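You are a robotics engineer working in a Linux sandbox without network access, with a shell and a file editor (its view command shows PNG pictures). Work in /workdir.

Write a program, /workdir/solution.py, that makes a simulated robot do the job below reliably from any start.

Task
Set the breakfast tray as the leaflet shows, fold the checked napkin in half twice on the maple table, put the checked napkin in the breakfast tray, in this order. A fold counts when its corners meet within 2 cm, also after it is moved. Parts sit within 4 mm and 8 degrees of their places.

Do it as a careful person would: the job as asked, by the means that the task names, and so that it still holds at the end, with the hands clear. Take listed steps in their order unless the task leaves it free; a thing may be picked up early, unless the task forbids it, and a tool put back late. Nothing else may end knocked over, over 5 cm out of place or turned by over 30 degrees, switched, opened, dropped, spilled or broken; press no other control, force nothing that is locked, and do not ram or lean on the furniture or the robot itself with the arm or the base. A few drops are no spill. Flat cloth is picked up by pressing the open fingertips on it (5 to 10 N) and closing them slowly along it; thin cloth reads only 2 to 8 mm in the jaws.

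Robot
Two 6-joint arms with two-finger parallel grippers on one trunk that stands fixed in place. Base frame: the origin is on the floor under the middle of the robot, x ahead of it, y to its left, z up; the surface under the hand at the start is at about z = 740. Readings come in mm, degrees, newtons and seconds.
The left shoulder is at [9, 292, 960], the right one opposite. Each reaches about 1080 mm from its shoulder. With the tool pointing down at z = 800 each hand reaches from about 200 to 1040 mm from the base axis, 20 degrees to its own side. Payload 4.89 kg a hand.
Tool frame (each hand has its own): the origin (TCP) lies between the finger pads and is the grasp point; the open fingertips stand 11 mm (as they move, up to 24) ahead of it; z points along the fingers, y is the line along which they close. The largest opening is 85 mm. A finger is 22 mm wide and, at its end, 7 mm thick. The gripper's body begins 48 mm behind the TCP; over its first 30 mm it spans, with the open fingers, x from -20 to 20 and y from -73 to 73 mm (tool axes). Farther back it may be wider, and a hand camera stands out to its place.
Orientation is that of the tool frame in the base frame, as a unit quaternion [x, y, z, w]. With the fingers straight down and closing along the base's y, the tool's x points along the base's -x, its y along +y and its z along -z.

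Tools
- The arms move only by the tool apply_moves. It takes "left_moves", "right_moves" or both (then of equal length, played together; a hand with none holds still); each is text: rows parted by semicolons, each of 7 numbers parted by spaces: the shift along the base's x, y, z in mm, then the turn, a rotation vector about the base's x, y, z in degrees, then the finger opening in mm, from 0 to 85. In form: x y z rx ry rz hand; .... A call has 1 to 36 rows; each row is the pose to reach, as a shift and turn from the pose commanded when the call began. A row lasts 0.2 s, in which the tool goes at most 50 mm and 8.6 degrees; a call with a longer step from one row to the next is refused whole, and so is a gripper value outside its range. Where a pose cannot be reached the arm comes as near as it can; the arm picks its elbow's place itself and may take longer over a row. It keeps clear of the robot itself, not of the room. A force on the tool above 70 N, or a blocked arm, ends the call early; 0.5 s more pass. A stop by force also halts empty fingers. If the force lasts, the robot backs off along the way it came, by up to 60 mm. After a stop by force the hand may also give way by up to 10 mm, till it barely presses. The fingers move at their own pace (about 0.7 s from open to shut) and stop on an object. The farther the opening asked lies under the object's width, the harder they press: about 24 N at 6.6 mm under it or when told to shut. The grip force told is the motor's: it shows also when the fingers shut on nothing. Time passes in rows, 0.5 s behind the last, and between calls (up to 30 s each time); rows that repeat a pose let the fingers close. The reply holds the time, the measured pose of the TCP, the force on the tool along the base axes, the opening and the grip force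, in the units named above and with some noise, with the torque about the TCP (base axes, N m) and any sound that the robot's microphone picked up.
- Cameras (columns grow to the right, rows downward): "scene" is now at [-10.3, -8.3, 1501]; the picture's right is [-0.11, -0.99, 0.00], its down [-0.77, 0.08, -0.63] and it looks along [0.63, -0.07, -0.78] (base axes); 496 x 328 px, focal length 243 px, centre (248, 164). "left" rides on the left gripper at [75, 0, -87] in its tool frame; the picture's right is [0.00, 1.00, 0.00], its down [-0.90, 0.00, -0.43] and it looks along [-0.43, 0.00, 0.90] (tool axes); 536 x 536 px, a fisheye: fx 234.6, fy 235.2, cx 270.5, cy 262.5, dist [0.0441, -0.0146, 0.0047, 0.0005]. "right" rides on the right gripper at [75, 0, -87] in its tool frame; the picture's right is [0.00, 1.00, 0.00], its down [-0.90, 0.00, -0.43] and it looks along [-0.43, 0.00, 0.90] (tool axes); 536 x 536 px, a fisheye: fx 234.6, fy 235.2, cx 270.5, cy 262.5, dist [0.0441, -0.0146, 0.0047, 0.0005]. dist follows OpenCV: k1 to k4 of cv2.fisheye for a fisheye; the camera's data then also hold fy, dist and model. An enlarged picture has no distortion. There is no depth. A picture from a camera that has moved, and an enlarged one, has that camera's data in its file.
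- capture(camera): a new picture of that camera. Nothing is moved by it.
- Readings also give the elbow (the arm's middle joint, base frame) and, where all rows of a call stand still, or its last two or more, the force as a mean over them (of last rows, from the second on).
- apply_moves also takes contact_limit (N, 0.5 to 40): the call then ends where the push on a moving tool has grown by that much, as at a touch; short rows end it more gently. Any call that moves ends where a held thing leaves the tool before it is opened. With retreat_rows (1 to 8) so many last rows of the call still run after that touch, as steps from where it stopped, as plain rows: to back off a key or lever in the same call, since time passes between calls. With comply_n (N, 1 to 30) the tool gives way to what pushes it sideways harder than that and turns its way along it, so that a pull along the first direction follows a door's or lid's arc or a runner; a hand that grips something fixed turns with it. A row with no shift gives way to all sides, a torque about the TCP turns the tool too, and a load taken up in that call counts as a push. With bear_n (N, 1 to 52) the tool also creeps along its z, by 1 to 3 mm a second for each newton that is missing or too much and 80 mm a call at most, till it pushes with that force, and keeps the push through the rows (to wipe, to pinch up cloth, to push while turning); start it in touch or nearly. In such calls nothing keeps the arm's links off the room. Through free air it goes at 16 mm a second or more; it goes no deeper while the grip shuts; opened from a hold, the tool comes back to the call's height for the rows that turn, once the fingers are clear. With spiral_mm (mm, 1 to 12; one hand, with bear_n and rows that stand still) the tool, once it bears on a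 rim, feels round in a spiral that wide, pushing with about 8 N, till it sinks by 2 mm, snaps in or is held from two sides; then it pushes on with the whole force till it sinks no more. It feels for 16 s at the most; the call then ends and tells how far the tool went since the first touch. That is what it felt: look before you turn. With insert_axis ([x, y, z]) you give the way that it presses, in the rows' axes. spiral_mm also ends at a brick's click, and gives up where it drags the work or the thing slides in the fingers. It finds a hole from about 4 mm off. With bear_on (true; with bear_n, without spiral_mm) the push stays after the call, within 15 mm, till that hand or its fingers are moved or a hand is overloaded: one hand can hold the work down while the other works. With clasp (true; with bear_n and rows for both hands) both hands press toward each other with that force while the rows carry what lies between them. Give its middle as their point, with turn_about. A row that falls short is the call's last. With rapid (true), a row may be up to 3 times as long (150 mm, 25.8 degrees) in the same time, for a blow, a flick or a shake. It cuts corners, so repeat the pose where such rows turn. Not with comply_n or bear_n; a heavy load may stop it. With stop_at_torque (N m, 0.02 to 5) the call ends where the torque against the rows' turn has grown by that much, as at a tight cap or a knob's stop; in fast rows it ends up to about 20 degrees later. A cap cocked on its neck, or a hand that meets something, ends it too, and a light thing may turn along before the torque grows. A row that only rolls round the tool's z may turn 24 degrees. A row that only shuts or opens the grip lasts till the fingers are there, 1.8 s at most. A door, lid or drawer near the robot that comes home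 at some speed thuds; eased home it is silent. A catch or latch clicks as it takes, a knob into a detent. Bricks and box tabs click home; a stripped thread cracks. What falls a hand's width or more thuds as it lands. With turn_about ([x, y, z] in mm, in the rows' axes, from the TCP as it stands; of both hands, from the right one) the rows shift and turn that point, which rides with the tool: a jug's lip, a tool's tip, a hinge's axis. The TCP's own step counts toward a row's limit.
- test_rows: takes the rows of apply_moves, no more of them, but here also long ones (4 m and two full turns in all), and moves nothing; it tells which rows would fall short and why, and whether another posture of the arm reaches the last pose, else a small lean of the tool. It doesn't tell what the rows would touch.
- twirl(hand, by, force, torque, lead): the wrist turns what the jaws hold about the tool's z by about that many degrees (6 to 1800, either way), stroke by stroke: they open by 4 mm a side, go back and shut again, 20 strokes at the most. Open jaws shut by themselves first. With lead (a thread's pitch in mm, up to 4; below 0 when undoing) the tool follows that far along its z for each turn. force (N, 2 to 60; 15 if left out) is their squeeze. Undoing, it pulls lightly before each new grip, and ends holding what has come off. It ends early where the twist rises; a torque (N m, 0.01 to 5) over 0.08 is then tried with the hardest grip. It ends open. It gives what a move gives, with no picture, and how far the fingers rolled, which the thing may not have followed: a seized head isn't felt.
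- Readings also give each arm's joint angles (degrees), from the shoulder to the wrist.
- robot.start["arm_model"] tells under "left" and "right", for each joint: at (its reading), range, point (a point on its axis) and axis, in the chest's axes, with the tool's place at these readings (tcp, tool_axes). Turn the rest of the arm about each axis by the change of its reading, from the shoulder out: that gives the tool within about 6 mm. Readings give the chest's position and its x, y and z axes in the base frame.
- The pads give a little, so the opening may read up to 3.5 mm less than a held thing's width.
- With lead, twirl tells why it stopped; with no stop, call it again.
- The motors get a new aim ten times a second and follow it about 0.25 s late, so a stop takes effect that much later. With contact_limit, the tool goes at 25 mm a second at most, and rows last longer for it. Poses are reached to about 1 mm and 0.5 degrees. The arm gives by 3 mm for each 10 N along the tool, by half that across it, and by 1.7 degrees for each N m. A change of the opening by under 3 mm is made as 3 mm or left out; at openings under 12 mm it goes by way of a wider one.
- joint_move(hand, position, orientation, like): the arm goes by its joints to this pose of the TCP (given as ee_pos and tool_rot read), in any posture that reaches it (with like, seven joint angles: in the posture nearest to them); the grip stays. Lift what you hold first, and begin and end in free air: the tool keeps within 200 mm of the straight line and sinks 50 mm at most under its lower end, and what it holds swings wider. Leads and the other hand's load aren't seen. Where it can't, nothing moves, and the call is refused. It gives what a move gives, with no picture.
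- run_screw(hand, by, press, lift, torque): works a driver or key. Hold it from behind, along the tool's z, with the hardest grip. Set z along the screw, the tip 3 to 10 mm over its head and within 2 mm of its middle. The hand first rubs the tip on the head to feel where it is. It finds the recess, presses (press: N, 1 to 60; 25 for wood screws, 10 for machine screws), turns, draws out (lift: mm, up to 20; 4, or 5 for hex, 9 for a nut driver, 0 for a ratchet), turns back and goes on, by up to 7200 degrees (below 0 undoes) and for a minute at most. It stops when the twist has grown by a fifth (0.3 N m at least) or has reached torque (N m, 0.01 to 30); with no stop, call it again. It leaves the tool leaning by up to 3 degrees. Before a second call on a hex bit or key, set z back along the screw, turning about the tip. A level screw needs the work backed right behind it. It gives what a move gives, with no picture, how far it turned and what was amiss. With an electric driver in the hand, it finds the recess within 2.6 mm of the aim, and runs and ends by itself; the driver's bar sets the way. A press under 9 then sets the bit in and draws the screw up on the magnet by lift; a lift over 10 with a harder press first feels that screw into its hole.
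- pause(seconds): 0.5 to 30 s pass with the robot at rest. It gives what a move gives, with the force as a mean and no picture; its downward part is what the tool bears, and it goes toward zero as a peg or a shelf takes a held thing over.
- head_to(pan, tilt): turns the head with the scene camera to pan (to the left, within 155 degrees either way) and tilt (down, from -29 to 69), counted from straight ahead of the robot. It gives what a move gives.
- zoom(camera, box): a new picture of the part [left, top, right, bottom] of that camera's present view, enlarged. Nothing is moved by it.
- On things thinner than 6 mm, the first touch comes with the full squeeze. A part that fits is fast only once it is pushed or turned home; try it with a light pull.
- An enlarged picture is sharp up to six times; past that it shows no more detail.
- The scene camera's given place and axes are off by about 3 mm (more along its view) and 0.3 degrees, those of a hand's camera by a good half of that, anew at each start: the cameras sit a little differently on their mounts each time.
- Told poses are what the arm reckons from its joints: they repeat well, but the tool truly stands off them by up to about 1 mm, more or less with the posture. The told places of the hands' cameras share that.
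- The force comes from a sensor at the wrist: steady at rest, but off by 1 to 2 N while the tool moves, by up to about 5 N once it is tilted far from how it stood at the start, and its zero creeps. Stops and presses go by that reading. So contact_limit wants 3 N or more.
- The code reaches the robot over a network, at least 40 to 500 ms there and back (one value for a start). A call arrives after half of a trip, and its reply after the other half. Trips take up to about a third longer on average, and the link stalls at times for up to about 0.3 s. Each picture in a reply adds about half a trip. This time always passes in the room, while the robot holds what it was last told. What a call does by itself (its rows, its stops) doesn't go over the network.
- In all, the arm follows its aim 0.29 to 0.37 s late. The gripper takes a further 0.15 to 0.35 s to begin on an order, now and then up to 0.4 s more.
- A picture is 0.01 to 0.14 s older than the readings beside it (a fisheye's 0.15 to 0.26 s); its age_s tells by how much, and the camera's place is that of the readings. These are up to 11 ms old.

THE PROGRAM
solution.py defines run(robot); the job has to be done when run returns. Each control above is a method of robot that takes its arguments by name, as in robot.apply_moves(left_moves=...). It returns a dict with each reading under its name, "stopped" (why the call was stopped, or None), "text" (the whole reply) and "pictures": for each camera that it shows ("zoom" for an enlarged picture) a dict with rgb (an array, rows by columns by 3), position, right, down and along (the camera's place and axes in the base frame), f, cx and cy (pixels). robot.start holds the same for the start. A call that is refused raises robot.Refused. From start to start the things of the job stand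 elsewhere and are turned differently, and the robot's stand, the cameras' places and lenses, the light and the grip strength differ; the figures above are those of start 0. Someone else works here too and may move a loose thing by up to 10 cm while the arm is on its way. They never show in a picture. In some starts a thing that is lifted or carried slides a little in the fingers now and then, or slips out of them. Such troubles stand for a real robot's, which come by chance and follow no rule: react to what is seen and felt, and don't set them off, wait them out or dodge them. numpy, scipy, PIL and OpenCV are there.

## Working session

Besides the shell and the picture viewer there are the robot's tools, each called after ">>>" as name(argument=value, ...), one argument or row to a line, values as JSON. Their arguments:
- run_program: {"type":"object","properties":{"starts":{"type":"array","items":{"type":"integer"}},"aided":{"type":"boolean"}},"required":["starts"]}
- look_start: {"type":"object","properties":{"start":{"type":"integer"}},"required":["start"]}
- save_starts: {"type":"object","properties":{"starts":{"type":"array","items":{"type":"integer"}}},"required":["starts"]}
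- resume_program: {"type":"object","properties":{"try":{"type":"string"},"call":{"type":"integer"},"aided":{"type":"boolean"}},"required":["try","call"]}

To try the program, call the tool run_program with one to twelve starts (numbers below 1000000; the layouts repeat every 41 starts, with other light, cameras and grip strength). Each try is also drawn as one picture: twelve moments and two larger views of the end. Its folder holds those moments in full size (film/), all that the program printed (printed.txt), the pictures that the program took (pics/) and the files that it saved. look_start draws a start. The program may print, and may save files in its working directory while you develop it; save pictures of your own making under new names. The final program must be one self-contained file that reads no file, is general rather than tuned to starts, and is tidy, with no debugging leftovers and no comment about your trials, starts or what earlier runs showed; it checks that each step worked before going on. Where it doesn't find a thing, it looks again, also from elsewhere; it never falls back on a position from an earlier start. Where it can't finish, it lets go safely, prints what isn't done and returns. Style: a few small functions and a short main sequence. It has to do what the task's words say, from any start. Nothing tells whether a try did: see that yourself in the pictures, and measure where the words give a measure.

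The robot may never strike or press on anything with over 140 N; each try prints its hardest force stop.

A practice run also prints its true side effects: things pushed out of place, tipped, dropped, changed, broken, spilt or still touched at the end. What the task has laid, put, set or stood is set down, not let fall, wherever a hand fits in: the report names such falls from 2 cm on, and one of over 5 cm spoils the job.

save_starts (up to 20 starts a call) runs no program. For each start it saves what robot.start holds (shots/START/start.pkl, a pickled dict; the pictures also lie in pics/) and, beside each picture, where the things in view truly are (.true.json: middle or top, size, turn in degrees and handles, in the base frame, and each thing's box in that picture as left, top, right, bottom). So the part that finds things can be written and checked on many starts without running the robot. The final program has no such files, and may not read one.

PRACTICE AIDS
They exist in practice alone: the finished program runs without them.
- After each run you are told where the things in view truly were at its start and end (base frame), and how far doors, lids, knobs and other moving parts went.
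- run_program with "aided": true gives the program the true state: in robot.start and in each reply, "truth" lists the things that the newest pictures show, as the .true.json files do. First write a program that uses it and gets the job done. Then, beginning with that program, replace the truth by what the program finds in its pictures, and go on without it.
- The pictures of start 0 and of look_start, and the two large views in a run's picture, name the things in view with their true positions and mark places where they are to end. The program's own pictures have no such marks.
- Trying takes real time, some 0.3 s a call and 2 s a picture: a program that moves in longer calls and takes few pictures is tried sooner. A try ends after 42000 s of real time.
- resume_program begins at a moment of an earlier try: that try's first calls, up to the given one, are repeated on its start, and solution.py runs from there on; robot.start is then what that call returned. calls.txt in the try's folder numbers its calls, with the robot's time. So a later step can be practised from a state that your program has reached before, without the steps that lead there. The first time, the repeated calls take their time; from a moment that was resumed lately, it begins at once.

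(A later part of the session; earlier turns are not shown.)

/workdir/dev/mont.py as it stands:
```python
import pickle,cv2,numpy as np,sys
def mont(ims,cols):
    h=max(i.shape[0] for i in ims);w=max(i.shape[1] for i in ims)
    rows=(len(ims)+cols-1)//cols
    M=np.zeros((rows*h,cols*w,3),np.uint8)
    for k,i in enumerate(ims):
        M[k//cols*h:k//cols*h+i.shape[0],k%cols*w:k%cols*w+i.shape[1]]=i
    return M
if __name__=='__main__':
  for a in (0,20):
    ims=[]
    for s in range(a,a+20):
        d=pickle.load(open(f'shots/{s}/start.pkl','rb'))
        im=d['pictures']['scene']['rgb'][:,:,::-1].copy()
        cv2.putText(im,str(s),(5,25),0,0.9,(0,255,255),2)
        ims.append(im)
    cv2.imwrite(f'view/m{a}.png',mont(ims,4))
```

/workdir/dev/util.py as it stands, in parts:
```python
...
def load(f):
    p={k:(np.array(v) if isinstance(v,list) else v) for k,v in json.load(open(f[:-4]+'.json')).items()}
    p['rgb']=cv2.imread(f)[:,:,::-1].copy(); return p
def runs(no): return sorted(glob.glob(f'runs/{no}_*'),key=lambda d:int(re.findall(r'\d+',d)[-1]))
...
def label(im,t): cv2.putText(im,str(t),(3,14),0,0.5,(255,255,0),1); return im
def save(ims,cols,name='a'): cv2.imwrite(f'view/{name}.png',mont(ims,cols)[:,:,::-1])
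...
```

>>> run_program(
  starts=[2,4,5,7,10,14,15,19,21,24,28,31],
  aided=true,
)

```text
start 2: the program ran to its end; ended at 224 s after 132 calls; force stops 0; side effects: none; picture: runs/010_start2/film.png
truly, at the start (base frame, mm): breakfast tray middle [817.0, -522.0, 751.0], turned 79.0 degrees; egg cup middle [722.0, 178.0, 766.0], turned -89.0 degrees; boiled egg middle [832.0, 181.0, 772.0], turned -89.0 degrees; egg cup middle [723.0, 98.0, 766.0], turned -89.0 degrees; boiled egg middle [833.0, 101.0, 772.0], turned -89.0 degrees; small salt shaker middle [638.0, 96.0, 772.0], turned -89.0 degrees; small pepper shaker middle [637.0, 176.0, 772.0], turned -89.0 degrees; checked napkin middle [761.0, -177.0, 762.0], its own corners [[813.0, -115.0, 762.0], [802.0, -260.0, 741.0], [806.0, -260.0, 741.0], [689.0, -119.0, 741.0]], 21% lying open; maple table top [722.0, -40.0, 740.0], turned -90.0 degrees; breakfast tray top [855.0, -530.0, 745.0], turned 79.0 degrees; grey side tray middle [742.0, 178.0, 749.0], turned -89.0 degrees
truly, at the end (base frame, mm): breakfast tray middle [817.0, -522.0, 751.0], turned 79.0 degrees; egg cup middle [722.0, 178.0, 766.0], turned -89.0 degrees; boiled egg middle [832.0, 181.0, 772.0], turned -89.0 degrees; egg cup middle [723.0, 98.0, 766.0], turned -89.0 degrees; boiled egg middle [833.0, 101.0, 772.0], turned -89.0 degrees; small salt shaker middle [638.0, 96.0, 772.0], turned -89.0 degrees; small pepper shaker middle [637.0, 176.0, 772.0], turned -89.0 degrees; checked napkin middle [443.0, -44.0, 746.0], its own corners [[459.0, -179.0, 744.0], [524.0, -1.0, 756.0], [534.0, 119.0, 741.0], [311.0, -11.0, 740.0]], 48% lying open; maple table top [722.0, -40.0, 740.0], turned -90.0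 degrees; breakfast tray top [855.0, -530.0, 745.0], turned 79.0 degrees; teal t-shirt middle [705.0, 500.0, 777.0], its own corners (two of the hem, then the upper outer ends) [[623.0, 490.0, 746.0], [693.0, 504.0, 745.0], [752.0, 402.0, 745.0], [647.0, 574.0, 745.0]], the middle of its top edge [794.0, 474.0, 746.0], 20% lying open; small white wash tub middle [707.0, 485.0, 782.0], turned -90.0 degrees

start 4: the program crashed; ended at 4 s after 3 calls; force stops 0; side effects: none; picture: runs/010_start4/film.png
truly, at the start (base frame, mm): breakfast tray middle [866.0, -555.0, 751.0], turned 88.0 degrees; egg cup middle [718.0, 153.0, 766.0], turned -91.0 degrees; boiled egg middle [828.0, 153.0, 772.0], turned -91.0 degrees; egg cup middle [717.0, 73.0, 766.0], turned -91.0 degrees; boiled egg middle [827.0, 73.0, 772.0], turned -91.0 degrees; small salt shaker middle [632.0, 74.0, 772.0], turned -91.0 degrees; small pepper shaker middle [633.0, 154.0, 772.0], turned -91.0 degrees; checked napkin middle [811.0, -218.0, 762.0], its own corners [[839.0, -160.0, 744.0], [849.0, -270.0, 741.0], [836.0, -302.0, 765.0], [739.0, -212.0, 744.0]], 21% lying open; maple table top [722.0, -90.0, 740.0], turned -90.0 degrees; breakfast tray top [905.0, -556.0, 745.0], turned 88.0 degrees; teal t-shirt middle [706.0, 449.0, 777.0], its own corners (two of the hem, then the upper outer ends) [[623.0, 440.0, 746.0], [693.0, 454.0, 745.0], [752.0, 352.0, 745.0], [647.0, 524.0, 745.0]], the middle of its top edge [794.0, 424.0, 746.0], 20% lying open; small white wash tub middle [707.0, 435.0, 782.0], turned -90.0 degrees
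truly, at the end (base frame, mm): breakfast tray middle [866.0, -555.0, 751.0], turned 88.0 degrees; egg cup middle [718.0, 153.0, 766.0], turned -91.0 degrees; boiled egg middle [828.0, 153.0, 772.0], turned -91.0 degrees; egg cup middle [717.0, 73.0, 766.0], turned -91.0 degrees; boiled egg middle [827.0, 73.0, 772.0], turned -91.0 degrees; small salt shaker middle [632.0, 74.0, 772.0], turned -91.0 degrees; small pepper shaker middle [633.0, 154.0, 772.0], turned -91.0 degrees; checked napkin middle [811.0, -218.0, 762.0], its own corners [[839.0, -160.0, 744.0], [849.0, -270.0, 741.0], [836.0, -302.0, 765.0], [739.0, -212.0, 744.0]], 21% lying open; maple table top [722.0, -90.0, 740.0], turned -90.0 degrees; breakfast tray top [905.0, -556.0, 745.0], turned 88.0 degrees; teal t-shirt middle [706.0, 449.0, 777.0], its own corners (two of the hem, then the upper outer ends) [[623.0, 440.0, 746.0], [693.0, 454.0, 745.0], [752.0, 352.0, 745.0], [647.0, 524.0, 745.0]], the middle of its top edge [794.0, 424.0, 746.0], 20% lying open; small white wash tub middle [707.0, 435.0, 782.0], turned -90.0 degrees
Traceback (most recent call last):
  File "solution.py", line 941, in run
    bench = true_bench(); lane = bench.lane; variant = seed % 2; print('variant', variant, end='')
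  File "solution.py", line 882, in true_bench
    tb, b, g = TRUTH['maple table_top']['top'], TRUTH['breakfast tray'], TRUTH['grey side tray']
                                                                         ~~~~~^^^^^^^^^^^^^^^^^^
KeyError: 'grey side tray'

start 5: the program ran to its end; ended at 145 s after 82 calls; force stops 0; side effects: none; picture: runs/010_start5/film.png
truly, at the start (base frame, mm): breakfast tray middle [678.0, -298.0, 751.0], turned -112.0 degrees; egg cup middle [714.0, 246.0, 766.0], turned -91.0 degrees; boiled egg middle [824.0, 246.0, 772.0], turned -91.0 degrees; egg cup middle [713.0, 166.0, 766.0], turned -91.0 degrees; boiled egg middle [823.0, 166.0, 772.0], turned -91.0 degrees; small salt shaker middle [628.0, 167.0, 772.0], turned -91.0 degrees; small pepper shaker middle [629.0, 247.0, 772.0], turned -91.0 degrees; checked napkin middle [736.0, -84.0, 762.0], its own corners [[789.0, -28.0, 741.0], [764.0, -142.0, 741.0], [766.0, -150.0, 748.0], [664.0, -22.0, 742.0]], 22% lying open; maple table top [722.0, 10.0, 740.0], turned -90.0 degrees; breakfast tray top [642.0, -283.0, 745.0], turned -112.0 degrees; grey side tray middle [734.0, 246.0, 749.0], turned -91.0 degrees
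truly, at the end (base frame, mm): breakfast tray middle [678.0, -298.0, 751.0], turned -112.0 degrees; egg cup middle [714.0, 246.0, 766.0], turned -91.0 degrees; boiled egg middle [824.0, 246.0, 772.0], turned -91.0 degrees; egg cup middle [713.0, 166.0, 766.0], turned -91.0 degrees; boiled egg middle [823.0, 166.0, 772.0], turned -91.0 degrees; small salt shaker middle [628.0, 167.0, 772.0], turned -91.0 degrees; small pepper shaker middle [629.0, 247.0, 772.0], turned -91.0 degrees; checked napkin middle [476.0, 74.0, 745.0], its own corners [[489.0, -16.0, 741.0], [375.0, -25.0, 741.0], [334.0, 45.0, 741.0], [515.0, 131.0, 750.0]], 40% lying open; maple table top [722.0, 10.0, 740.0], turned -90.0 degrees; breakfast tray top [642.0, -283.0, 745.0], turned -112.0 degrees; teal t-shirt middle [705.0, 550.0, 777.0], its own corners (two of the hem, then the upper outer ends) [[623.0, 540.0, 746.0], [693.0, 554.0, 745.0], [752.0, 452.0, 745.0], [647.0, 624.0, 745.0]], the middle of its top edge [794.0, 524.0, 746.0], 20% lying open; small white wash tub middle [707.0, 535.0, 782.0], turned -90.0 degrees

start 7: the program ran to its end; ended at 199 s after 135 calls; force stops 0; side effects: none; picture: runs/010_start7/film.png
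truly, at the start (base frame, mm): breakfast tray middle [754.0, -591.0, 751.0], turned 154.0 degrees; egg cup middle [776.0, 46.0, 766.0], turned -89.0 degrees; boiled egg middle [886.0, 49.0, 772.0], turned -89.0 degrees; egg cup middle [777.0, -34.0, 766.0], turned -89.0 degrees; boiled egg middle [887.0, -31.0, 772.0], turned -89.0 degrees; small salt shaker middle [692.0, -36.0, 772.0], turned -89.0 degrees; small pepper shaker middle [691.0, 44.0, 772.0], turned -89.0 degrees; checked napkin middle [824.0, -295.0, 760.0], its own corners [[894.0, -246.0, 743.0], [868.0, -348.0, 741.0], [878.0, -366.0, 741.0], [705.0, -284.0, 741.0]], 25% lying open; maple table top [772.0, -190.0, 740.0], turned -90.0 degrees; breakfast tray top [771.0, -555.0, 745.0], turned 154.0 degrees; grey side tray middle [796.0, 46.0, 749.0], turned -89.0 degrees; teal t-shirt middle [755.0, 350.0, 777.0], its own corners (two of the hem, then the upper outer ends) [[673.0, 340.0, 746.0], [743.0, 354.0, 745.0], [802.0, 252.0, 745.0], [697.0, 424.0, 745.0]], the middle of its top edge [844.0, 324.0, 746.0], 20% lying open; small white wash tub middle [757.0, 335.0, 782.0], turned -90.0 degrees
truly, at the end (base frame, mm): breakfast tray middle [754.0, -591.0, 751.0], turned 154.0 degrees; egg cup middle [776.0, 46.0, 766.0], turned -89.0 degrees; boiled egg middle [886.0, 49.0, 772.0], turned -89.0 degrees; egg cup middle [777.0, -34.0, 766.0], turned -89.0 degrees; boiled egg middle [887.0, -31.0, 772.0], turned -89.0 degrees; small salt shaker middle [692.0, -36.0, 772.0], turned -89.0 degrees; small pepper shaker middle [691.0, 44.0, 772.0], turned -89.0 degrees; checked napkin middle [480.0, -146.0, 742.0], its own corners [[408.0, -294.0, 743.0], [409.0, 0.0, 741.0], [414.0, 2.0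, 742.0], [410.0, -292.0, 744.0]], 51% lying open; maple table top [772.0, -190.0, 740.0], turned -90.0 degrees; breakfast tray top [771.0, -555.0, 745.0], turned 154.0 degrees

start 10: the program ran to its end; ended at 180 s after 120 calls; force stops 0; side effects: none; picture: runs/010_start10/film.png
truly, at the start (base frame, mm): breakfast tray middle [690.0, -314.0, 751.0], turned -119.0 degrees; egg cup middle [721.0, 237.0, 766.0], turned -93.0 degrees; boiled egg middle [831.0, 234.0, 772.0], turned -93.0 degrees; egg cup middle [717.0, 157.0, 766.0], turned -93.0 degrees; boiled egg middle [827.0, 154.0, 772.0], turned -93.0 degrees; small salt shaker middle [632.0, 161.0, 772.0], turned -93.0 degrees; small pepper shaker middle [636.0, 241.0, 772.0], turned -93.0 degrees; checked napkin middle [711.0, -99.0, 760.0], its own corners [[782.0, -77.0, 741.0], [754.0, -175.0, 741.0], [758.0, -191.0, 741.0], [709.0, -16.0, 741.0]], 21% lying open; maple table top [722.0, 10.0, 740.0], turned -90.0 degrees; breakfast tray top [656.0, -295.0, 745.0], turned -119.0 degrees; grey side tray middle [741.0, 236.0, 749.0], turned -93.0 degrees; teal t-shirt middle [706.0, 549.0, 777.0], its own corners (two of the hem, then the upper outer ends) [[623.0, 540.0, 746.0], [693.0, 554.0, 745.0], [752.0, 452.0, 745.0], [647.0, 624.0, 745.0]], the middle of its top edge [794.0, 524.0, 746.0], 20% lying open; small white wash tub middle [707.0, 535.0, 782.0], turned -90.0 degrees
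truly, at the end (base frame, mm): breakfast tray middle [690.0, -314.0, 751.0], turned -119.0 degrees; egg cup middle [721.0, 237.0, 766.0], turned -93.0 degrees; boiled egg middle [831.0, 234.0, 772.0], turned -93.0 degrees; egg cup middle [717.0, 157.0, 766.0], turned -93.0 degrees; boiled egg middle [827.0, 154.0, 772.0], turned -93.0 degrees; small salt shaker middle [632.0, 161.0, 772.0], turned -93.0 degrees; small pepper shaker middle [636.0, 241.0, 772.0], turned -93.0 degrees; checked napkin middle [636.0, -280.0, 750.0], its own corners [[539.0, -277.0, 749.0], [529.0, -290.0, 749.0], [532.0, -298.0, 746.0], [573.0, -321.0, 748.0]], 29% lying open; maple table top [722.0, 10.0, 740.0], turned -90.0 degrees; breakfast tray top [656.0, -295.0, 745.0], turned -119.0 degrees; teal t-shirt middle [706.0, 549.0, 777.0], its own corners (two of the hem, then the upper outer ends) [[623.0, 540.0, 746.0], [693.0, 554.0, 745.0], [752.0, 452.0, 745.0], [647.0, 624.0, 745.0]], the middle of its top edge [794.0, 524.0, 746.0], 20% lying open; small white wash tub middle [707.0, 535.0, 782.0], turned -90.0 degrees; breakfast tray leaflet middle [1027.0, -70.0, 873.0], turned -90.0 degrees

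start 14: the program ran to its end; ended at 225 s after 139 calls; force stops 0; side effects: none; picture: runs/010_start14/film.png
truly, at the start (base frame, mm): breakfast tray middle [724.0, -459.0, 751.0], turned -90.0 degrees; egg cup middle [720.0, 88.0, 766.0], turned -88.0 degrees; boiled egg middle [830.0, 93.0, 772.0], turned -88.0 degrees; egg cup middle [723.0, 8.0, 766.0], turned -88.0 degrees; boiled egg middle [833.0, 14.0, 772.0], turned -88.0 degrees; small salt shaker middle [638.0, 4.0, 772.0], turned -88.0 degrees; small pepper shaker middle [635.0, 84.0, 772.0], turned -88.0 degrees; checked napkin middle [729.0, -212.0, 761.0], its own corners [[799.0, -171.0, 755.0], [744.0, -270.0, 741.0], [763.0, -306.0, 741.0], [676.0, -119.0, 743.0]], 21% lying open; maple table top [722.0, -140.0, 740.0], turned -90.0 degrees; breakfast tray top [685.0, -459.0, 745.0], turned -90.0 degrees; grey side tray middle [740.0, 88.0, 749.0], turned -88.0 degrees
truly, at the end (base frame, mm): breakfast tray middle [724.0, -459.0, 751.0], turned -90.0 degrees; egg cup middle [720.0, 88.0, 766.0], turned -88.0 degrees; boiled egg middle [830.0, 93.0, 772.0], turned -88.0 degrees; egg cup middle [723.0, 8.0, 766.0], turned -88.0 degrees; boiled egg middle [833.0, 14.0, 772.0], turned -88.0 degrees; small salt shaker middle [638.0, 4.0, 772.0], turned -88.0 degrees; small pepper shaker middle [635.0, 84.0, 772.0], turned -88.0 degrees; checked napkin middle [701.0, -432.0, 752.0], its own corners [[622.0, -537.0, 748.0], [627.0, -400.0, 746.0], [628.0, -412.0, 746.0], [621.0, -533.0, 748.0]], 33% lying open; maple table top [722.0, -140.0, 740.0], turned -90.0 degrees; breakfast tray top [685.0, -459.0, 745.0], turned -90.0 degrees; breakfast tray leaflet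 middle [1027.0, -220.0, 873.0], turned -90.0 degrees; teal t-shirt middle [705.0, 400.0, 777.0], its own corners (two of the hem, then the upper outer ends) [[623.0, 390.0, 746.0], [693.0, 404.0, 745.0], [752.0, 302.0, 745.0], [647.0, 474.0, 745.0]], the middle of its top edge [794.0, 374.0, 746.0], 20% lying open; small white wash tub middle [707.0, 385.0, 782.0], turned -90.0 degrees

start 15: the program ran to its end; ended at 210 s after 137 calls; force stops 0; side effects: none; picture: runs/010_start15/film.png
truly, at the start (base frame, mm): breakfast tray middle [759.0, -534.0, 751.0], turned -34.0 degrees; egg cup middle [768.0, 39.0, 766.0], turned -88.0 degrees; boiled egg middle [877.0, 45.0, 772.0], turned -88.0 degrees; egg cup middle [771.0, -41.0, 766.0], turned -88.0 degrees; boiled egg middle [881.0, -35.0, 772.0], turned -88.0 degrees; small salt shaker middle [686.0, -45.0, 772.0], turned -88.0 degrees; small pepper shaker middle [683.0, 35.0, 772.0], turned -88.0 degrees; checked napkin middle [830.0, -308.0, 762.0], its own corners [[921.0, -252.0, 741.0], [868.0, -363.0, 741.0], [870.0, -361.0, 742.0], [715.0, -220.0, 749.0]], 26% lying open; maple table top [772.0, -190.0, 740.0], turned -90.0 degrees; breakfast tray top [738.0, -567.0, 745.0], turned -34.0 degrees; grey side tray middle [788.0, 40.0, 749.0], turned -88.0 degrees; teal t-shirt middle [755.0, 350.0, 777.0], its own corners (two of the hem, then the upper outer ends) [[673.0, 340.0, 746.0], [743.0, 354.0, 745.0], [802.0, 252.0, 745.0], [697.0, 424.0, 745.0]], the middle of its top edge [844.0, 324.0, 746.0], 20% lying open; small white wash tub middle [757.0, 335.0, 782.0], turned -90.0 degrees
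truly, at the end (base frame, mm): breakfast tray middle [759.0, -534.0, 751.0], turned -34.0 degrees; egg cup middle [768.0, 39.0, 766.0], turned -88.0 degrees; boiled egg middle [877.0, 45.0, 772.0], turned -88.0 degrees; egg cup middle [771.0, -41.0, 766.0], turned -88.0 degrees; boiled egg middle [881.0, -35.0, 772.0], turned -88.0 degrees; small salt shaker middle [686.0, -45.0, 772.0], turned -88.0 degrees; small pepper shaker middle [683.0, 35.0, 772.0], turned -88.0 degrees; checked napkin middle [522.0, -217.0, 746.0], its own corners [[464.0, -268.0, 741.0], [436.0, -264.0, 741.0], [462.0, -280.0, 743.0], [451.0, -270.0, 741.0]], 24% lying open; maple table top [772.0, -190.0, 740.0], turned -90.0 degrees; breakfast tray top [738.0, -567.0, 745.0], turned -34.0 degrees

start 19: the program ran to its end; ended at 234 s after 150 calls; force stops 0; side effects: none; picture: runs/010_start19/film.png
truly, at the start (base frame, mm): breakfast tray middle [694.0, -445.0, 751.0], turned -141.0 degrees; egg cup middle [719.0, 133.0, 766.0], turned -82.0 degrees; boiled egg middle [828.0, 149.0, 772.0], turned -82.0 degrees; egg cup middle [730.0, 54.0, 766.0], turned -82.0 degrees; boiled egg middle [839.0, 70.0, 772.0], turned -82.0 degrees; small salt shaker middle [646.0, 42.0, 772.0], turned -82.0 degrees; small pepper shaker middle [635.0, 122.0, 772.0], turned -82.0 degrees; checked napkin middle [778.0, -220.0, 763.0], its own corners [[839.0, -184.0, 753.0], [812.0, -291.0, 741.0], [823.0, -309.0, 741.0], [677.0, -196.0, 741.0]], 23% lying open; maple table top [722.0, -90.0, 740.0], turned -90.0 degrees; breakfast tray top [670.0, -415.0, 745.0], turned -141.0 degrees; grey side tray middle [739.0, 136.0, 749.0], turned -82.0 degrees; small white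 wash tub middle [707.0, 435.0, 782.0], turned -90.0 degrees; teal t-shirt middle [705.0, 450.0, 777.0], its own corners (two of the hem, then the upper outer ends) [[623.0, 440.0, 746.0], [693.0, 454.0, 745.0], [752.0, 352.0, 745.0], [647.0, 524.0, 745.0]], the middle of its top edge [794.0, 424.0, 746.0], 20% lying open
truly, at the end (base frame, mm): breakfast tray middle [694.0, -445.0, 751.0], turned -141.0 degrees; egg cup middle [719.0, 133.0, 766.0], turned -82.0 degrees; boiled egg middle [828.0, 149.0, 772.0], turned -82.0 degrees; egg cup middle [730.0, 54.0, 766.0], turned -82.0 degrees; boiled egg middle [839.0, 70.0, 772.0], turned -82.0 degrees; small salt shaker middle [646.0, 42.0, 772.0], turned -82.0 degrees; small pepper shaker middle [635.0, 122.0, 772.0], turned -82.0 degrees; checked napkin middle [395.0, 64.0, 754.0], its own corners [[382.0, -18.0, 741.0], [389.0, 169.0, 741.0], [538.0, 82.0, 741.0], [321.0, -25.0, 748.0]], 35% lying open; maple table top [722.0, -90.0, 740.0], turned -90.0 degrees; breakfast tray top [670.0, -415.0, 745.0], turned -141.0 degrees; teal t-shirt middle [705.0, 450.0, 777.0], its own corners (two of the hem, then the upper outer ends) [[623.0, 440.0, 746.0], [693.0, 454.0, 745.0], [752.0, 352.0, 745.0], [647.0, 524.0, 745.0]], the middle of its top edge [794.0, 424.0, 746.0], 20% lying open; small white wash tub middle [707.0, 435.0, 782.0], turned -90.0 degrees

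start 21: the program ran to its end; ended at 220 s after 142 calls; force stops 1, the hardest at 70 N; side effects: none; picture: runs/010_start21/film.png
truly, at the start (base frame, mm): breakfast tray middle [691.0, -414.0, 751.0], turned -95.0 degrees; egg cup middle [737.0, 130.0, 766.0], turned -90.0 degrees; boiled egg middle [847.0, 131.0, 772.0], turned -90.0 degrees; egg cup middle [737.0, 50.0, 766.0], turned -90.0 degrees; boiled egg middle [847.0, 51.0, 772.0], turned -90.0 degrees; small salt shaker middle [652.0, 50.0, 772.0], turned -90.0 degrees; small pepper shaker middle [652.0, 130.0, 772.0], turned -90.0 degrees; checked napkin middle [774.0, -222.0, 764.0], its own corners [[820.0, -161.0, 746.0], [806.0, -273.0, 741.0], [820.0, -285.0, 741.0], [684.0, -177.0, 741.0]], 20% lying open; maple table top [722.0, -90.0, 740.0], turned -90.0 degrees; breakfast tray top [652.0, -411.0, 745.0], turned -95.0 degrees; grey side tray middle [757.0, 130.0, 749.0], turned -90.0 degrees
truly, at the end (base frame, mm): breakfast tray middle [691.0, -414.0, 751.0], turned -95.0 degrees; egg cup middle [737.0, 130.0, 766.0], turned -90.0 degrees; boiled egg middle [847.0, 131.0, 772.0], turned -90.0 degrees; egg cup middle [737.0, 50.0, 766.0], turned -90.0 degrees; boiled egg middle [847.0, 51.0, 772.0], turned -90.0 degrees; small salt shaker middle [652.0, 50.0, 772.0], turned -90.0 degrees; small pepper shaker middle [652.0, 130.0, 772.0], turned -90.0 degrees; checked napkin middle [672.0, -337.0, 759.0], its own corners [[610.0, -257.0, 743.0], [639.0, -249.0, 741.0], [654.0, -241.0, 741.0], [611.0, -454.0, 746.0]], 32% lying open; maple table top [722.0, -90.0, 740.0], turned -90.0 degrees; breakfast tray top [652.0, -411.0, 745.0], turned -95.0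 degrees; teal t-shirt middle [705.0, 450.0, 777.0], its own corners (two of the hem, then the upper outer ends) [[623.0, 440.0, 746.0], [693.0, 454.0, 745.0], [752.0, 352.0, 745.0], [647.0, 524.0, 745.0]], the middle of its top edge [794.0, 424.0, 746.0], 20% lying open; small white wash tub middle [707.0, 435.0, 782.0], turned -90.0 degrees; breakfast tray leaflet middle [1027.0, -170.0, 873.0], turned -90.0 degrees

start 24: the program ran to its end; ended at 231 s after 127 calls; force stops 0; side effects: none; picture: runs/010_start24/film.png
truly, at the start (base frame, mm): breakfast tray middle [690.0, -399.0, 751.0], turned -98.0 degrees; egg cup middle [710.0, 167.0, 766.0], turned -91.0 degrees; boiled egg middle [820.0, 166.0, 772.0], turned -91.0 degrees; egg cup middle [709.0, 87.0, 766.0], turned -91.0 degrees; boiled egg middle [819.0, 86.0, 772.0], turned -91.0 degrees; small salt shaker middle [624.0, 88.0, 772.0], turned -91.0 degrees; small pepper shaker middle [625.0, 168.0, 772.0], turned -91.0 degrees; checked napkin middle [781.0, -229.0, 765.0], its own corners [[830.0, -170.0, 742.0], [820.0, -281.0, 741.0], [819.0, -275.0, 761.0], [674.0, -195.0, 741.0]], 21% lying open; maple table top [722.0, -90.0, 740.0], turned -90.0 degrees; breakfast tray top [652.0, -394.0, 745.0], turned -98.0 degrees; grey side tray middle [730.0, 166.0, 749.0], turned -91.0 degrees
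truly, at the end (base frame, mm): breakfast tray middle [690.0, -399.0, 751.0], turned -98.0 degrees; egg cup middle [710.0, 167.0, 766.0], turned -91.0 degrees; boiled egg middle [820.0, 166.0, 772.0], turned -91.0 degrees; egg cup middle [709.0, 87.0, 766.0], turned -91.0 degrees; boiled egg middle [819.0, 86.0, 772.0], turned -91.0 degrees; small salt shaker middle [624.0, 88.0, 772.0], turned -91.0 degrees; small pepper shaker middle [625.0, 168.0, 772.0], turned -91.0 degrees; checked napkin middle [471.0, -22.0, 746.0], its own corners [[362.0, -149.0, 742.0], [376.0, 70.0, 745.0], [468.0, -4.0, 778.0], [491.0, -140.0, 758.0]], 52% lying open; maple table top [722.0, -90.0, 740.0], turned -90.0 degrees; breakfast tray top [652.0, -394.0, 745.0], turned -98.0 degrees; teal t-shirt middle [706.0, 449.0, 777.0], its own corners (two of the hem, then the upper outer ends) [[623.0, 440.0, 746.0], [693.0, 454.0, 745.0], [752.0, 352.0, 745.0], [647.0, 524.0, 745.0]], the middle of its top edge [794.0, 424.0, 746.0], 20% lying open; small white wash tub middle [707.0, 435.0, 782.0], turned -90.0 degrees

start 28: the program ran to its end; ended at 250 s after 115 calls; force stops 0; side effects: none; picture: runs/010_start28/film.png
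truly, at the start (base frame, mm): breakfast tray middle [773.0, -475.0, 751.0], turned 33.0 degrees; egg cup middle [764.0, 138.0, 766.0], turned -88.0 degrees; boiled egg middle [874.0, 143.0, 772.0], turned -88.0 degrees; egg cup middle [767.0, 58.0, 766.0], turned -88.0 degrees; boiled egg middle [877.0, 63.0, 772.0], turned -88.0 degrees; small salt shaker middle [682.0, 55.0, 772.0], turned -88.0 degrees; small pepper shaker middle [679.0, 135.0, 772.0], turned -88.0 degrees; checked napkin middle [755.0, -155.0, 760.0], its own corners [[816.0, -104.0, 747.0], [766.0, -208.0, 740.0], [792.0, -231.0, 741.0], [685.0, -140.0, 741.0]], 22% lying open; maple table top [772.0, -90.0, 740.0], turned -90.0 degrees; breakfast tray top [794.0, -508.0, 745.0], turned 33.0 degrees; grey side tray middle [784.0, 139.0, 749.0], turned -88.0 degrees
truly, at the end (base frame, mm): breakfast tray middle [773.0, -475.0, 751.0], turned 33.0 degrees; egg cup middle [764.0, 138.0, 766.0], turned -88.0 degrees; boiled egg middle [874.0, 143.0, 772.0], turned -88.0 degrees; egg cup middle [767.0, 58.0, 766.0], turned -88.0 degrees; boiled egg middle [877.0, 63.0, 772.0], turned -88.0 degrees; small salt shaker middle [682.0, 55.0, 772.0], turned -88.0 degrees; small pepper shaker middle [679.0, 135.0, 772.0], turned -88.0 degrees; checked napkin middle [532.0, -40.0, 745.0], its own corners [[429.0, -195.0, 741.0], [548.0, -121.0, 741.0], [510.0, 71.0, 741.0], [424.0, 88.0, 754.0]], 63% lying open; maple table top [772.0, -90.0, 740.0], turned -90.0 degrees; breakfast tray top [794.0, -508.0, 745.0], turned 33.0 degrees

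start 31: the program ran to its end; ended at 212 s after 114 calls; force stops 0; side effects: none; picture: runs/010_start31/film.png
truly, at the start (base frame, mm): breakfast tray middle [694.0, -433.0, 751.0], turned -147.0 degrees; egg cup middle [724.0, 142.0, 766.0], turned -88.0 degrees; boiled egg middle [834.0, 147.0, 772.0], turned -88.0 degrees; egg cup middle [727.0, 62.0, 766.0], turned -88.0 degrees; boiled egg middle [836.0, 67.0, 772.0], turned -88.0 degrees; small salt shaker middle [642.0, 59.0, 772.0], turned -88.0 degrees; small pepper shaker middle [639.0, 139.0, 772.0], turned -88.0 degrees; checked napkin middle [725.0, -186.0, 758.0], its own corners [[802.0, -153.0, 741.0], [762.0, -241.0, 741.0], [723.0, -300.0, 771.0], [631.0, -140.0, 741.0]], 24% lying open; maple table top [722.0, -90.0, 740.0], turned -90.0 degrees; breakfast tray top [673.0, -401.0, 745.0], turned -147.0 degrees; grey side tray middle [744.0, 142.0, 749.0], turned -88.0 degrees
truly, at the end (base frame, mm): breakfast tray middle [694.0, -433.0, 751.0], turned -147.0 degrees; egg cup middle [724.0, 142.0, 766.0], turned -88.0 degrees; boiled egg middle [834.0, 147.0, 772.0], turned -88.0 degrees; egg cup middle [727.0, 62.0, 766.0], turned -88.0 degrees; boiled egg middle [836.0, 67.0, 772.0], turned -88.0 degrees; small salt shaker middle [642.0, 59.0, 772.0], turned -88.0 degrees; small pepper shaker middle [639.0, 139.0, 772.0], turned -88.0 degrees; checked napkin middle [476.0, -157.0, 745.0], its own corners [[520.0, -300.0, 741.0], [554.0, -303.0, 741.0], [330.0, -117.0, 741.0], [340.0, -100.0, 741.0]], 46% lying open; maple table top [722.0, -90.0, 740.0], turned -90.0 degrees; breakfast tray top [673.0, -401.0, 745.0], turned -147.0 degrees; teal t-shirt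 middle [706.0, 449.0, 777.0], its own corners (two of the hem, then the upper outer ends) [[623.0, 440.0, 746.0], [693.0, 454.0, 745.0], [752.0, 352.0, 745.0], [647.0, 524.0, 745.0]], the middle of its top edge [794.0, 424.0, 746.0], 20% lying open; small white wash tub middle [707.0, 435.0, 782.0], turned -90.0 degrees; grey side tray middle [744.0, 142.0, 749.0], turned -88.0 degrees
```

```bash
cd /workdir
for s in 2 5 7 10 14 15; do echo; echo "== $s"; sed -e 's/ real [0-9]*//; s/ call [0-9]*//; s/\.0\b//g; s/, /,/g' runs/010_start$s/log.txt | cut -c1-260; done
```

```text
== 2
variant 1
heap v0 t 6 open 0.21 top 75 [147,4,183,126,147,181] pinch [8.4] [1]
look v1 t 31 open 0.22 top 42 [127,70,201,133,70,260] pinch [2] [1]
look v2 t 55 open 0.53 top 40 [228,280,160,128,179,342] pinch [7.2,1.6] [1,1] hold 145 c0 turn 158/-22 w [2,1.6]
look v3 t 82 open 0.57 top 37 [229,213,145,211,305,247] pinch [2,2] [1,0] hold 263 c2 turn -8/-8 w [2,1.6]
half v5 t 101 open 0.5 top 126 [177,180,149,242,230,279] w [2,1.6] seen [None,[18,-125]] true [[106,44,1],[41,-122,29],[204,-142,94],[191,99,110]]
half v7 t 109 open 0.5 top 125 [175,181,148,244,231,279] w [2,1.6] seen [None,[21,-129]] true [[106,45,1],[43,-122,29],[204,-142,95],[190,101,109]]
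look v8 t 118 open 0.51 top 31 [112,180,68,228,187,242] [short: right : row 2,3,4 (row 2: joint 6 at its end (1 is at the shoulder); short by 18 mm a ] pinch [2,4] [0,1] hold 113 c0 turn 90/-90 w [2,2]
look v9 t 148 open 0.37 top 43 [113,158,124,133,217,153] pinch [2,7.2] [2,0] [STOP call 95: stopped in row 5 (right hand): the held thing left the tool; the comma] hold 150 c1 turn 85/85 w [1.6,0]
look v10 t 174 open 0.17 top 66 [87,69,123,15,116,101] pinch [1.6] [1]
look v11 t 198 open 0.31 top 41 [121,252,214,160,373,39] pinch [1.6] [1]
look v12 t 223 open 0.48 top 30 [190,121,258,224,307,214]

== 5
variant 0
heap v0 t 7 open 0.22 top 66 [117,11,164,125,124,156] pinch [1.9] [1]
look v1 t 34 open 0.45 top 38 [103,123,228,213,92,313] pinch [1.9,1.9] [1,1] hold 141 c1 turn -20/-20 w [1.9,1.9]
look v2 t 64 open 0.52 top 39 [279,100,218,156,267,284] pinch [1.9,1.9] [1,0] hold 263 c2 turn 6/6 w [1.9,1.9]
half v4 t 88 open 0.62 top 119 [296,185,288,194,355,340] w [1.9,1.9] seen [[28,135],[36,-152]] true [[29,135,1],[36,-153,1],[197,-147,91],[200,149,91]]
fold1 v5 t 102 open 0.5 top 16 [292,2,291,2,293,290] box [293,145,293,145] stray 5 [[27,139,2],[35,-153,2],[33,-154,1],[28,137,1]] pinch [4.8,1.9] [0,1] hold 115 turn -88/-88.45158354791374 w [2.2,1.9]
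half v7 t 125 open 0.37 top 119 [181,81,192,168,226,204] w [2.2,1.9] seen [[18,98],[42,-80]] true [[40,-81,1],[-1,-11,1],[168,76,26],[193,-74,98]]
half v9 t 134 open 0.37 top 119 [178,81,192,169,223,205] w [2.2,1.9] seen [[23,100],[46,-79]] true [[43,-80,1],[2,-10,1],[172,77,25],[192,-74,99]]
failed2 v10 t 143 open 0.4 top 31 [114,81,201,150,167,210]

== 7
variant 0
heap v0 t 6 open 0.25 top 51 [105,21,191,193,121,175] pinch [2.3] [1]
look v1 t 30 open 0.45 top 35 [130,84,240,234,155,295] pinch [2.1,2.1] [1,1] hold 116 c0 turn -8/-8 w [1.6,2.1]
look v2 t 55 open 0.54 top 41 [269,125,196,102,260,251] pinch [2.1,2.1] [1,1] hold 136 c1 turn 13/13 w [2.1,2.1]
look v3 t 80 open 0.55 top 37 [203,144,246,240,298,282] [short: right : row 2,3,4 (row 2: joint 6 at its end (1 is at the shoulder); short by 3 mm an ] pinch [2.1,2.1] [1,1] hold 149 c1 turn 100/-80 w [2.1,2.1]
look v4 t 108 open 0.47 top 40 [199,151,174,155,244,238] [short: right : row 2 (row 2: joint 6 at its end (1 is at the shoulder); short by 8 mm and 9  ] [short: left : row 3,4 (row 3: joint 6 at its end (1 is at the shoulder); short by 12 mm and 4 ] [short: ri
look v5 t 135 open 0.53 top 52 [284,171,169,141,265,270] pinch [2.1,2.1] [0,0] hold 263 c2 turn 4/4 w [2.1,2.1]
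half v7 t 153 open 0.59 top 119 [292,173,285,181,338,339] w [2.1,2.1] seen [[40,144],[36,-136]] true [[40,-139,1],[44,146,15],[199,146,91],[195,-146,94]]
half v9 t 161 open 0.58 top 119 [294,173,286,180,339,339] w [2.1,2.1] seen [[38,144],[36,-136]] true [[40,-139,1],[44,147,15],[199,147,91],[194,-147,94]]
look v10 t 168 open 0.62 top 30 [289,123,286,115,310,313] pinch [2.1,2.1] [1,0] hold 263 c2 turn -1/-1 w [2.1,2.1]
half v12 t 186 open 0.61 top 120 [291,197,295,192,352,351] w [2.1,2.1] seen [[28,143],[30,-145]] true [[25,142,1],[31,-149,6],[203,-147,91],[197,148,96]]
fold1 v13 t 198 open 0.51 top 15 [294,5,294,3,296,292] box [296,144,296,144] stray 3 [[26,-149,3],[27,145,1],[32,147,2],[28,-147,4]] [short: left : row 2,3,4 (row 2: joint 6 at its end (1 is at the shoulder); short by 26 mm an ] [short: right : row 2,3,4 (row 

== 10
variant 1
heap v0 t 6 open 0.21 top 63 [102,16,182,95,116,165] pinch [6] [1]
look v1 t 30 open 0.43 top 30 [174,201,242,171,72,234] pinch [2.4,2.4] [0,1] hold 263 c2 turn -26/-26 w [2.4,2.4]
half v3 t 50 open 0.49 top 137 [278,188,287,158,350,311] w [2.4,2.4] seen [[72,163],[45,-107]] true [[81,167,1],[44,-109,1],[208,139,91],[201,-148,97]]
half v5 t 57 open 0.49 top 138 [280,188,287,156,352,309] w [2.4,2.4] seen [[76,165],[45,-104]] true [[86,171,1],[44,-106,1],[208,139,92],[200,-148,97]]
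look v6 t 65 open 0.5 top 38 [283,96,280,105,324,271] pinch [2,2] [1,1] hold 218 c1 turn -5/-5 w [2,2]
look v7 t 90 open 0.62 top 32 [267,126,289,109,302,301] pinch [2,2] [1,0] hold 263 c2 turn 1/1 w [2,2]
half v9 t 110 open 0.61 top 119 [289,189,294,194,351,346] w [2,2] seen [[26,143],[33,-142]] true [[33,-143,1],[29,146,2],[200,-148,90],[201,146,91]]
fold1 v10 t 122 open 0.52 top 11 [288,14,294,9,295,287] box [296,147,296,147] stray 5 [[19,147,1],[23,-141,1],[35,-148,1],[28,146,2]] pinch [4.8,4.1] [1,1] hold 117 turn -89/-88.81945606039177 w [2.4,3.6]
half v12 t 142 open 0.31 top 119 [186,6,184,10,183,186] w [2.4,3.6] seen [[27,68],[32,-74]] true [[38,-75,2],[34,-71,4],[197,-76,93],[197,-66,94]]
fold2 v13 t 154 open 0.26 top 16 [33,6,8,24,29,9] box [148,149,148,149] stray 3 carry spine pinch [1.5] [0]
moved v14 t 179 open 0.29 top 35 [16,9,47,56,22,54] box [147,163,147,163] stray 9

== 14
variant 0
heap v0 t 6 open 0.21 top 62 [114,41,206,134,140,166] pinch [3.2] [1]
look v1 t 29 open 0.4 top 41 [82,183,242,254,105,317] pinch [2.1,4.8] [1,1] [STOP call 26: stopped in row 4 (right hand): the held thing left the tool; the comma] hold 263 c2 turn 60/60 w [2.1,0]
look v2 t 56 open 0.22 top 76 [97,105,93,51,143,83] pinch [9.2] [0]
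look v3 t 80 open 0.33 top 34 [229,107,133,199,331,31] pinch [1.6] [1]
look v4 t 104 open 0.47 top 34 [274,212,222,190,381,91] pinch [2.3,5.5] [1,0] hold 263 c2 turn -135/45 w [2.3,2.1]
look v5 t 131 open 0.53 top 32 [287,158,281,127,323,312] pinch [2.1,2.1] [1,1] hold 263 c2 turn -7/-7 w [2.1,2.1]
half v7 t 151 open 0.59 top 119 [288,187,294,182,345,344] w [2.1,2.1] seen [[43,146],[40,-142]] true [[41,147,1],[36,-141,2],[199,149,91],[199,-145,93]]
fold1 v8 t 163 open 0.51 top 15 [293,4,293,9,291,295] box [291,144,291,144] stray 2 [[34,150,1],[40,-143,1],[41,-141,4],[43,152,2]] pinch [2.3,4.8] [1,1] hold 114 turn -89/-88.86429853890667 w [2.3,4.4]
half v10 t 185 open 0.31 top 119 [189,12,184,8,182,191] w [2.3,4.4] seen [[30,66],[34,-80]] true [[31,-68,1],[39,-77,1],[199,-76,87],[199,-69,91]]
fold2 v11 t 198 open 0.26 top 18 [17,12,9,10,14,17] box [149,147,149,147] stray 5 carry side pinch [6] [1]
moved v12 t 224 open 0.33 top 39 [137,12,121,4,125,133] box [203,141,203,141] stray 30

== 15
variant 1
heap v0 t 6 open 0.26 top 68 [123,3,210,209,120,210] pinch [2.3] [1]
look v1 t 30 open 0.51 top 28 [139,158,251,251,27,374] pinch [3.5,2] [1,0] hold 152 c1 turn 54/54 w [3.2,2]
look v2 t 56 open 0.58 top 29 [119,150,168,285,205,294] pinch [2,2] [0,0] hold 263 c2 turn -3/-3 w [2,2]
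half v4 t 76 open 0.62 top 119 [189,284,186,287,343,340] w [2,2] seen [[30,142],[30,-140]] true [[33,-142,1],[31,142,13],[198,-147,93],[199,140,93]]
half v6 t 83 open 0.62 top 119 [187,285,184,287,343,338] w [2,2] seen [[32,144],[32,-140]] true [[34,-141,2],[33,144,13],[197,-147,93],[199,140,93]]
fold1 v7 t 95 open 0.51 top 17 [10,288,13,287,292,284] box [292,146,292,146] stray 6 [[37,-145,1],[27,-142,2],[18,146,2],[30,142,3]] pinch [5.5,4.9] [1,1] hold 116 turn -88/-88.38633605008422 w [2.9,4.3]
half v9 t 116 open 0.32 top 118 [4,186,11,186,184,189] w [2.9,4.3] seen [[23,68],[30,-72]] true [[35,-72,1],[32,-69,1],[195,-75,91],[197,-64,93]]
fold2 v10 t 129 open 0.26 top 16 [4,32,23,9,29,11] box [147,149,147,149] stray 3 carry corner pinch [5.2] [1]
moved v11 t 157 open 0.26 top 31 [34,29,18,21,5,19] box [151,150,151,150] stray 16 carry side pinch [8.4] [1]
moved v12 t 184 open 0.25 top 28 [32,32,24,25,11,9] box [144,148,144,148] stray 15 carry drag pinch [2.9] [1] [STOP call 124: stopped in row 4 (right hand): the held thing left the tool; the comma]
moved v13 t 209 open 0.24 top 27 [28,31,15,13,12,16]
```

```bash
cd /workdir; for s in 19 21 24 28 31; do echo; echo "== $s"; sed -e 's/ real [0-9]*//; s/ call [0-9]*//; s/\.0\b//g; s/, /,/g; s/\[short:[^]]*\]/S/g; s/ top [0-9]*//' runs/010_start$s/log.txt | cut -c1-230; done; grep -ho 'real [0-9]*' runs/010_start19/log.txt | tail -1; grep fold1 runs/010_start7/log.txt | cut -c180-500
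cat > dev/views.py <<'E'
import sys; sys.path.insert(0,'dev')
from util import *
# usage: views.py RUNNO size cols tags(comma) [starts...]  : the top views of those stages, a row a start ('+' before the tags: no row breaks)
no,S,cols,tags=sys.argv[1],int(sys.argv[2]),int(sys.argv[3]),sys.argv[4]; only=sys.argv[5:]; ims=[]
for d in runs(no):
    s=d.split('start')[1]
    if only and s not in only or not os.path.exists(d+'/log.pkl'): continue
    row=[label(cv2.resize(cv2.imread(f"{d}/v{l['view']:02d}.png")[:,:,::-1],(S,S),interpolation=cv2.INTER_AREA),f"     {s} {l['tag']}") for l in pickle.load(open(d+'/log.pkl','rb')) if l['tag'] in tags.strip('+').split(',') and 'view' in l]
    ims+=row+[np.zeros((S,S,3),np.uint8)]*(-len(row)%cols if tags[0]!='+' else 0)
save(ims,cols)
E
python dev/views.py 010 200 8 look
```

```text
== 19
variant 0
heap v0 t 5 open 0.23 [111,21,185,163,127,165] pinch [3.1] [1]
look v1 t 29 open 0.4 [72,231,200,224,161,279] pinch [0,2.4] [1,1] hold 126 c1 turn -21/-21 w [0,2.4]
look v2 t 51 open 0.27 [145,121,117,151,192,9] pinch [6] [0] [STOP call 40: stopped in row 4 (right hand): the held thing left the tool; the comma]
look v3 t 72 open 0.27 [151,117,116,159,205,8] pinch [4.3] [0]
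look v4 t 96 open 0.31 [231,72,162,137,286,129] pinch [0] [1]
look v5 t 110 open 0.33 [229,80,171,136,293,129] pinch [1.9] [0]
look v6 t 133 open 0.38 [186,191,253,102,345,134] pinch [2.4,4.1] [0,1] hold 122 c0 turn -7/-7 w [2.4,2.4]
look v7 t 158 open 0.3 [211,95,217,98,306,125] pinch [4.1] [1]
look v8 t 181 open 0.46 [257,117,174,251,359,160] pinch [1.9,1.9] [0,0] hold 125 c1 turn 169/-11 w [1.9,1.9]
look v9 t 207 open 0.56 [251,248,165,191,314,277] S pinch [1.9,4.1] [0,0] hold 263 c2 turn -102/78 w [1.9,1.7] [STOP call 139: stopped in row 5 (right hand): the held thing left the tool; the comma]
look v10 t 234 open 0.35 [187,173,242,62,185,206]

== 21
variant 0
heap v0 t 6 open 0.2 [113,18,174,137,124,155] pinch [3.7] [1]
look v1 t 29 open 0.55 [80,202,212,234,186,305] pinch [4.8,2] [1,1] [STOP call 26: stopped in row 13 (right hand): the force on the tool passed its limit] [STOP call 27: stopped in row 2 (right hand): the held thing left the tool;
look v2 t 57 open 0.24 [52,82,41,84,57,121] pinch [3.7] [1]
look v3 t 80 open 0.45 [54,226,83,159,201,200] pinch [1.7,2.7] [1,1] hold 122 c0 turn -153/27 w [1.7,2.4]
look v4 t 105 open 0.58 [171,280,155,156,229,295] pinch [2,2] [1,0] hold 211 c1 turn -8/-8 w [2,2]
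look v5 t 130 open 0.67 [147,281,119,281,309,312] pinch [2,2.4] [1,0] hold 263 c2 turn -0/-0 w [2,2.4]
half v7 t 148 open 0.59 [169,283,184,285,341,327] w [2,2.4] seen [[37,137],[43,-155]] true [[36,136,2],[56,-146,9],[195,138,94],[200,-147,97]]
fold1 v8 t 160 open 0.46 [14,293,32,254,281,266] box [296,132,296,132] stray 5 [[53,-140,8],[58,-152,12],[48,141,3],[65,114,2]] pinch [1.7,4.8] [0,0] hold 113 turn -89/-89.07372417036834 w [1.7,4.8]
half v10 t 182 open 0.31 [14,198,32,219,197,218] w [1.7,4.8] seen [[18,82],[22,-61]] true [[18,-62,1],[17,-48,2],[191,-63,95],[205,-40,112]]
fold2 v11 t 193 open 0.24 [21,9,36,38,16,29] box [139,149,139,149] stray 9 carry corner pinch [3.7] [1]
moved v12 t 219 open 0.32 [30,17,217,197,47,207] box [159,144,159,144] stray 57

== 24
variant 0
heap v0 t 6 open 0.21 [111,21,167,158,107,169] pinch [8.1] [1]
look v1 t 33 open 0.56 [104,138,198,254,80,336] pinch [3.1,2.5] [0,1] [STOP call 26: stopped in row 12 (right hand): the held thing left the tool; the comm] hold 263 c2 turn 127/-53 w [2.8,0]
look v2 t 62 open 0.29 [90,70,68,63,80,119] pinch [1.9] [1]
look v3 t 89 open 0.43 [150,73,187,174,194,209] pinch [8.4] [0] [STOP call 54: stopped in row 3 (right hand): the held thing left the tool; the comma]
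look v4 t 114 open 0.44 [157,84,189,167,197,221] pinch [4.7] [1]
look v5 t 140 open 0.54 [254,71,263,103,185,333] pinch [1.9,1.9] [1,0] hold 118 c1 turn 143/-37 w [1.9,1.9]
look v6 t 169 open 0.5 [158,194,192,257,281,286] S pinch [3.1,1.9] [1,1] hold 155 c1 turn 96/-84 w [1.9,1.9]
look v7 t 200 open 0.66 [211,213,178,225,292,293] S pinch [3.1,1.9] [1,1] hold 150 c0 turn 99/-81 w [3.1,1.9]
look v8 t 229 open 0.52 [219,123,139,130,183,240]

== 28
variant 0
heap v0 t 7 open 0.22 [116,35,140,136,129,106] pinch [5.9] [1]
look v1 t 36 open 0.34 [146,85,163,237,163,243] pinch [1.9] [1]
look v2 t 65 open 0.61 [187,196,193,200,9,384] pinch [1.9] [0]
look v3 t 95 open 0.45 [149,155,217,236,29,365] pinch [1.9] [1]
look v4 t 124 open 0.64 [201,192,175,167,11,367] pinch [1.9] [1]
look v5 t 153 open 0.61 [111,259,249,230,195,340] pinch [1.9] [1]
look v6 t 183 open 0.67 [197,206,166,172,47,367] pinch [1.9] [1]
look v7 t 214 open 0.62 [118,228,274,232,166,349] pinch [4.7,1.9] [1,1] hold 138 c0 turn 52/52 w [1.6,1.9]
look v8 t 247 open 0.63 [140,196,89,283,278,243]

== 31
variant 1
heap v0 t 7 open 0.24 [97,77,187,171,170,165] pinch [2.5] [1]
look v1 t 35 open 0.66 [230,294,275,144,197,372] pinch [2,2] [1,1] hold 229 c1 turn 60/60 w [2,2]
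look v2 t 69 open 0.69 [125,293,125,282,319,308] pinch [2,2] [1,0] hold 263 c2 turn 0/0 w [2,2]
half v4 t 92 open 0.59 [185,294,190,291,351,344] w [2,2] seen [[38,147],[32,-142]] true [[36,-145,1],[35,149,1],[203,142,90],[196,-149,94]]
fold1 v5 t 107 open 0.52 [8,292,16,291,293,290] box [298,148,298,148] stray 5 [[35,-146,1],[27,-145,1],[19,147,1],[35,145,2]] pinch [1.7,6.4] [1,1] hold 118 turn -89/-88.81807810318456 w [1.7,2]
half v7 t 132 open 0.3 [4,194,19,179,192,182] w [1.7,2] seen [[50,81],[39,-56]] true [[46,-56,1],[43,-58,1],[192,-63,105],[205,-77,106]]
fold2 v8 t 147 open 0.27 [4,22,14,14,19,17] box [151,149,151,149] stray 3 carry side pinch [3.9] [1]
moved v9 t 180 open 0.25 [16,20,12,29,18,27] box [149,149,149,149] stray 9 carry drag pinch [2.5] [1]
moved v10 t 209 open 0.46 [34,291,20,269,264,295] box [254,146,254,146] stray 32
real 2230
, -147.0, 4.0]] [short: left : row 2, 3, 4 (row 2: joint 6 at its end (1 is at the shoulder); short by 26.0 mm an ] [short: right : row 2, 3, 4 (row 2: joint 6 at its end (1 is at the shoulder); short by 23.0 mm a ] hold 114 turn -90/None w [41.6, 85.3]
```

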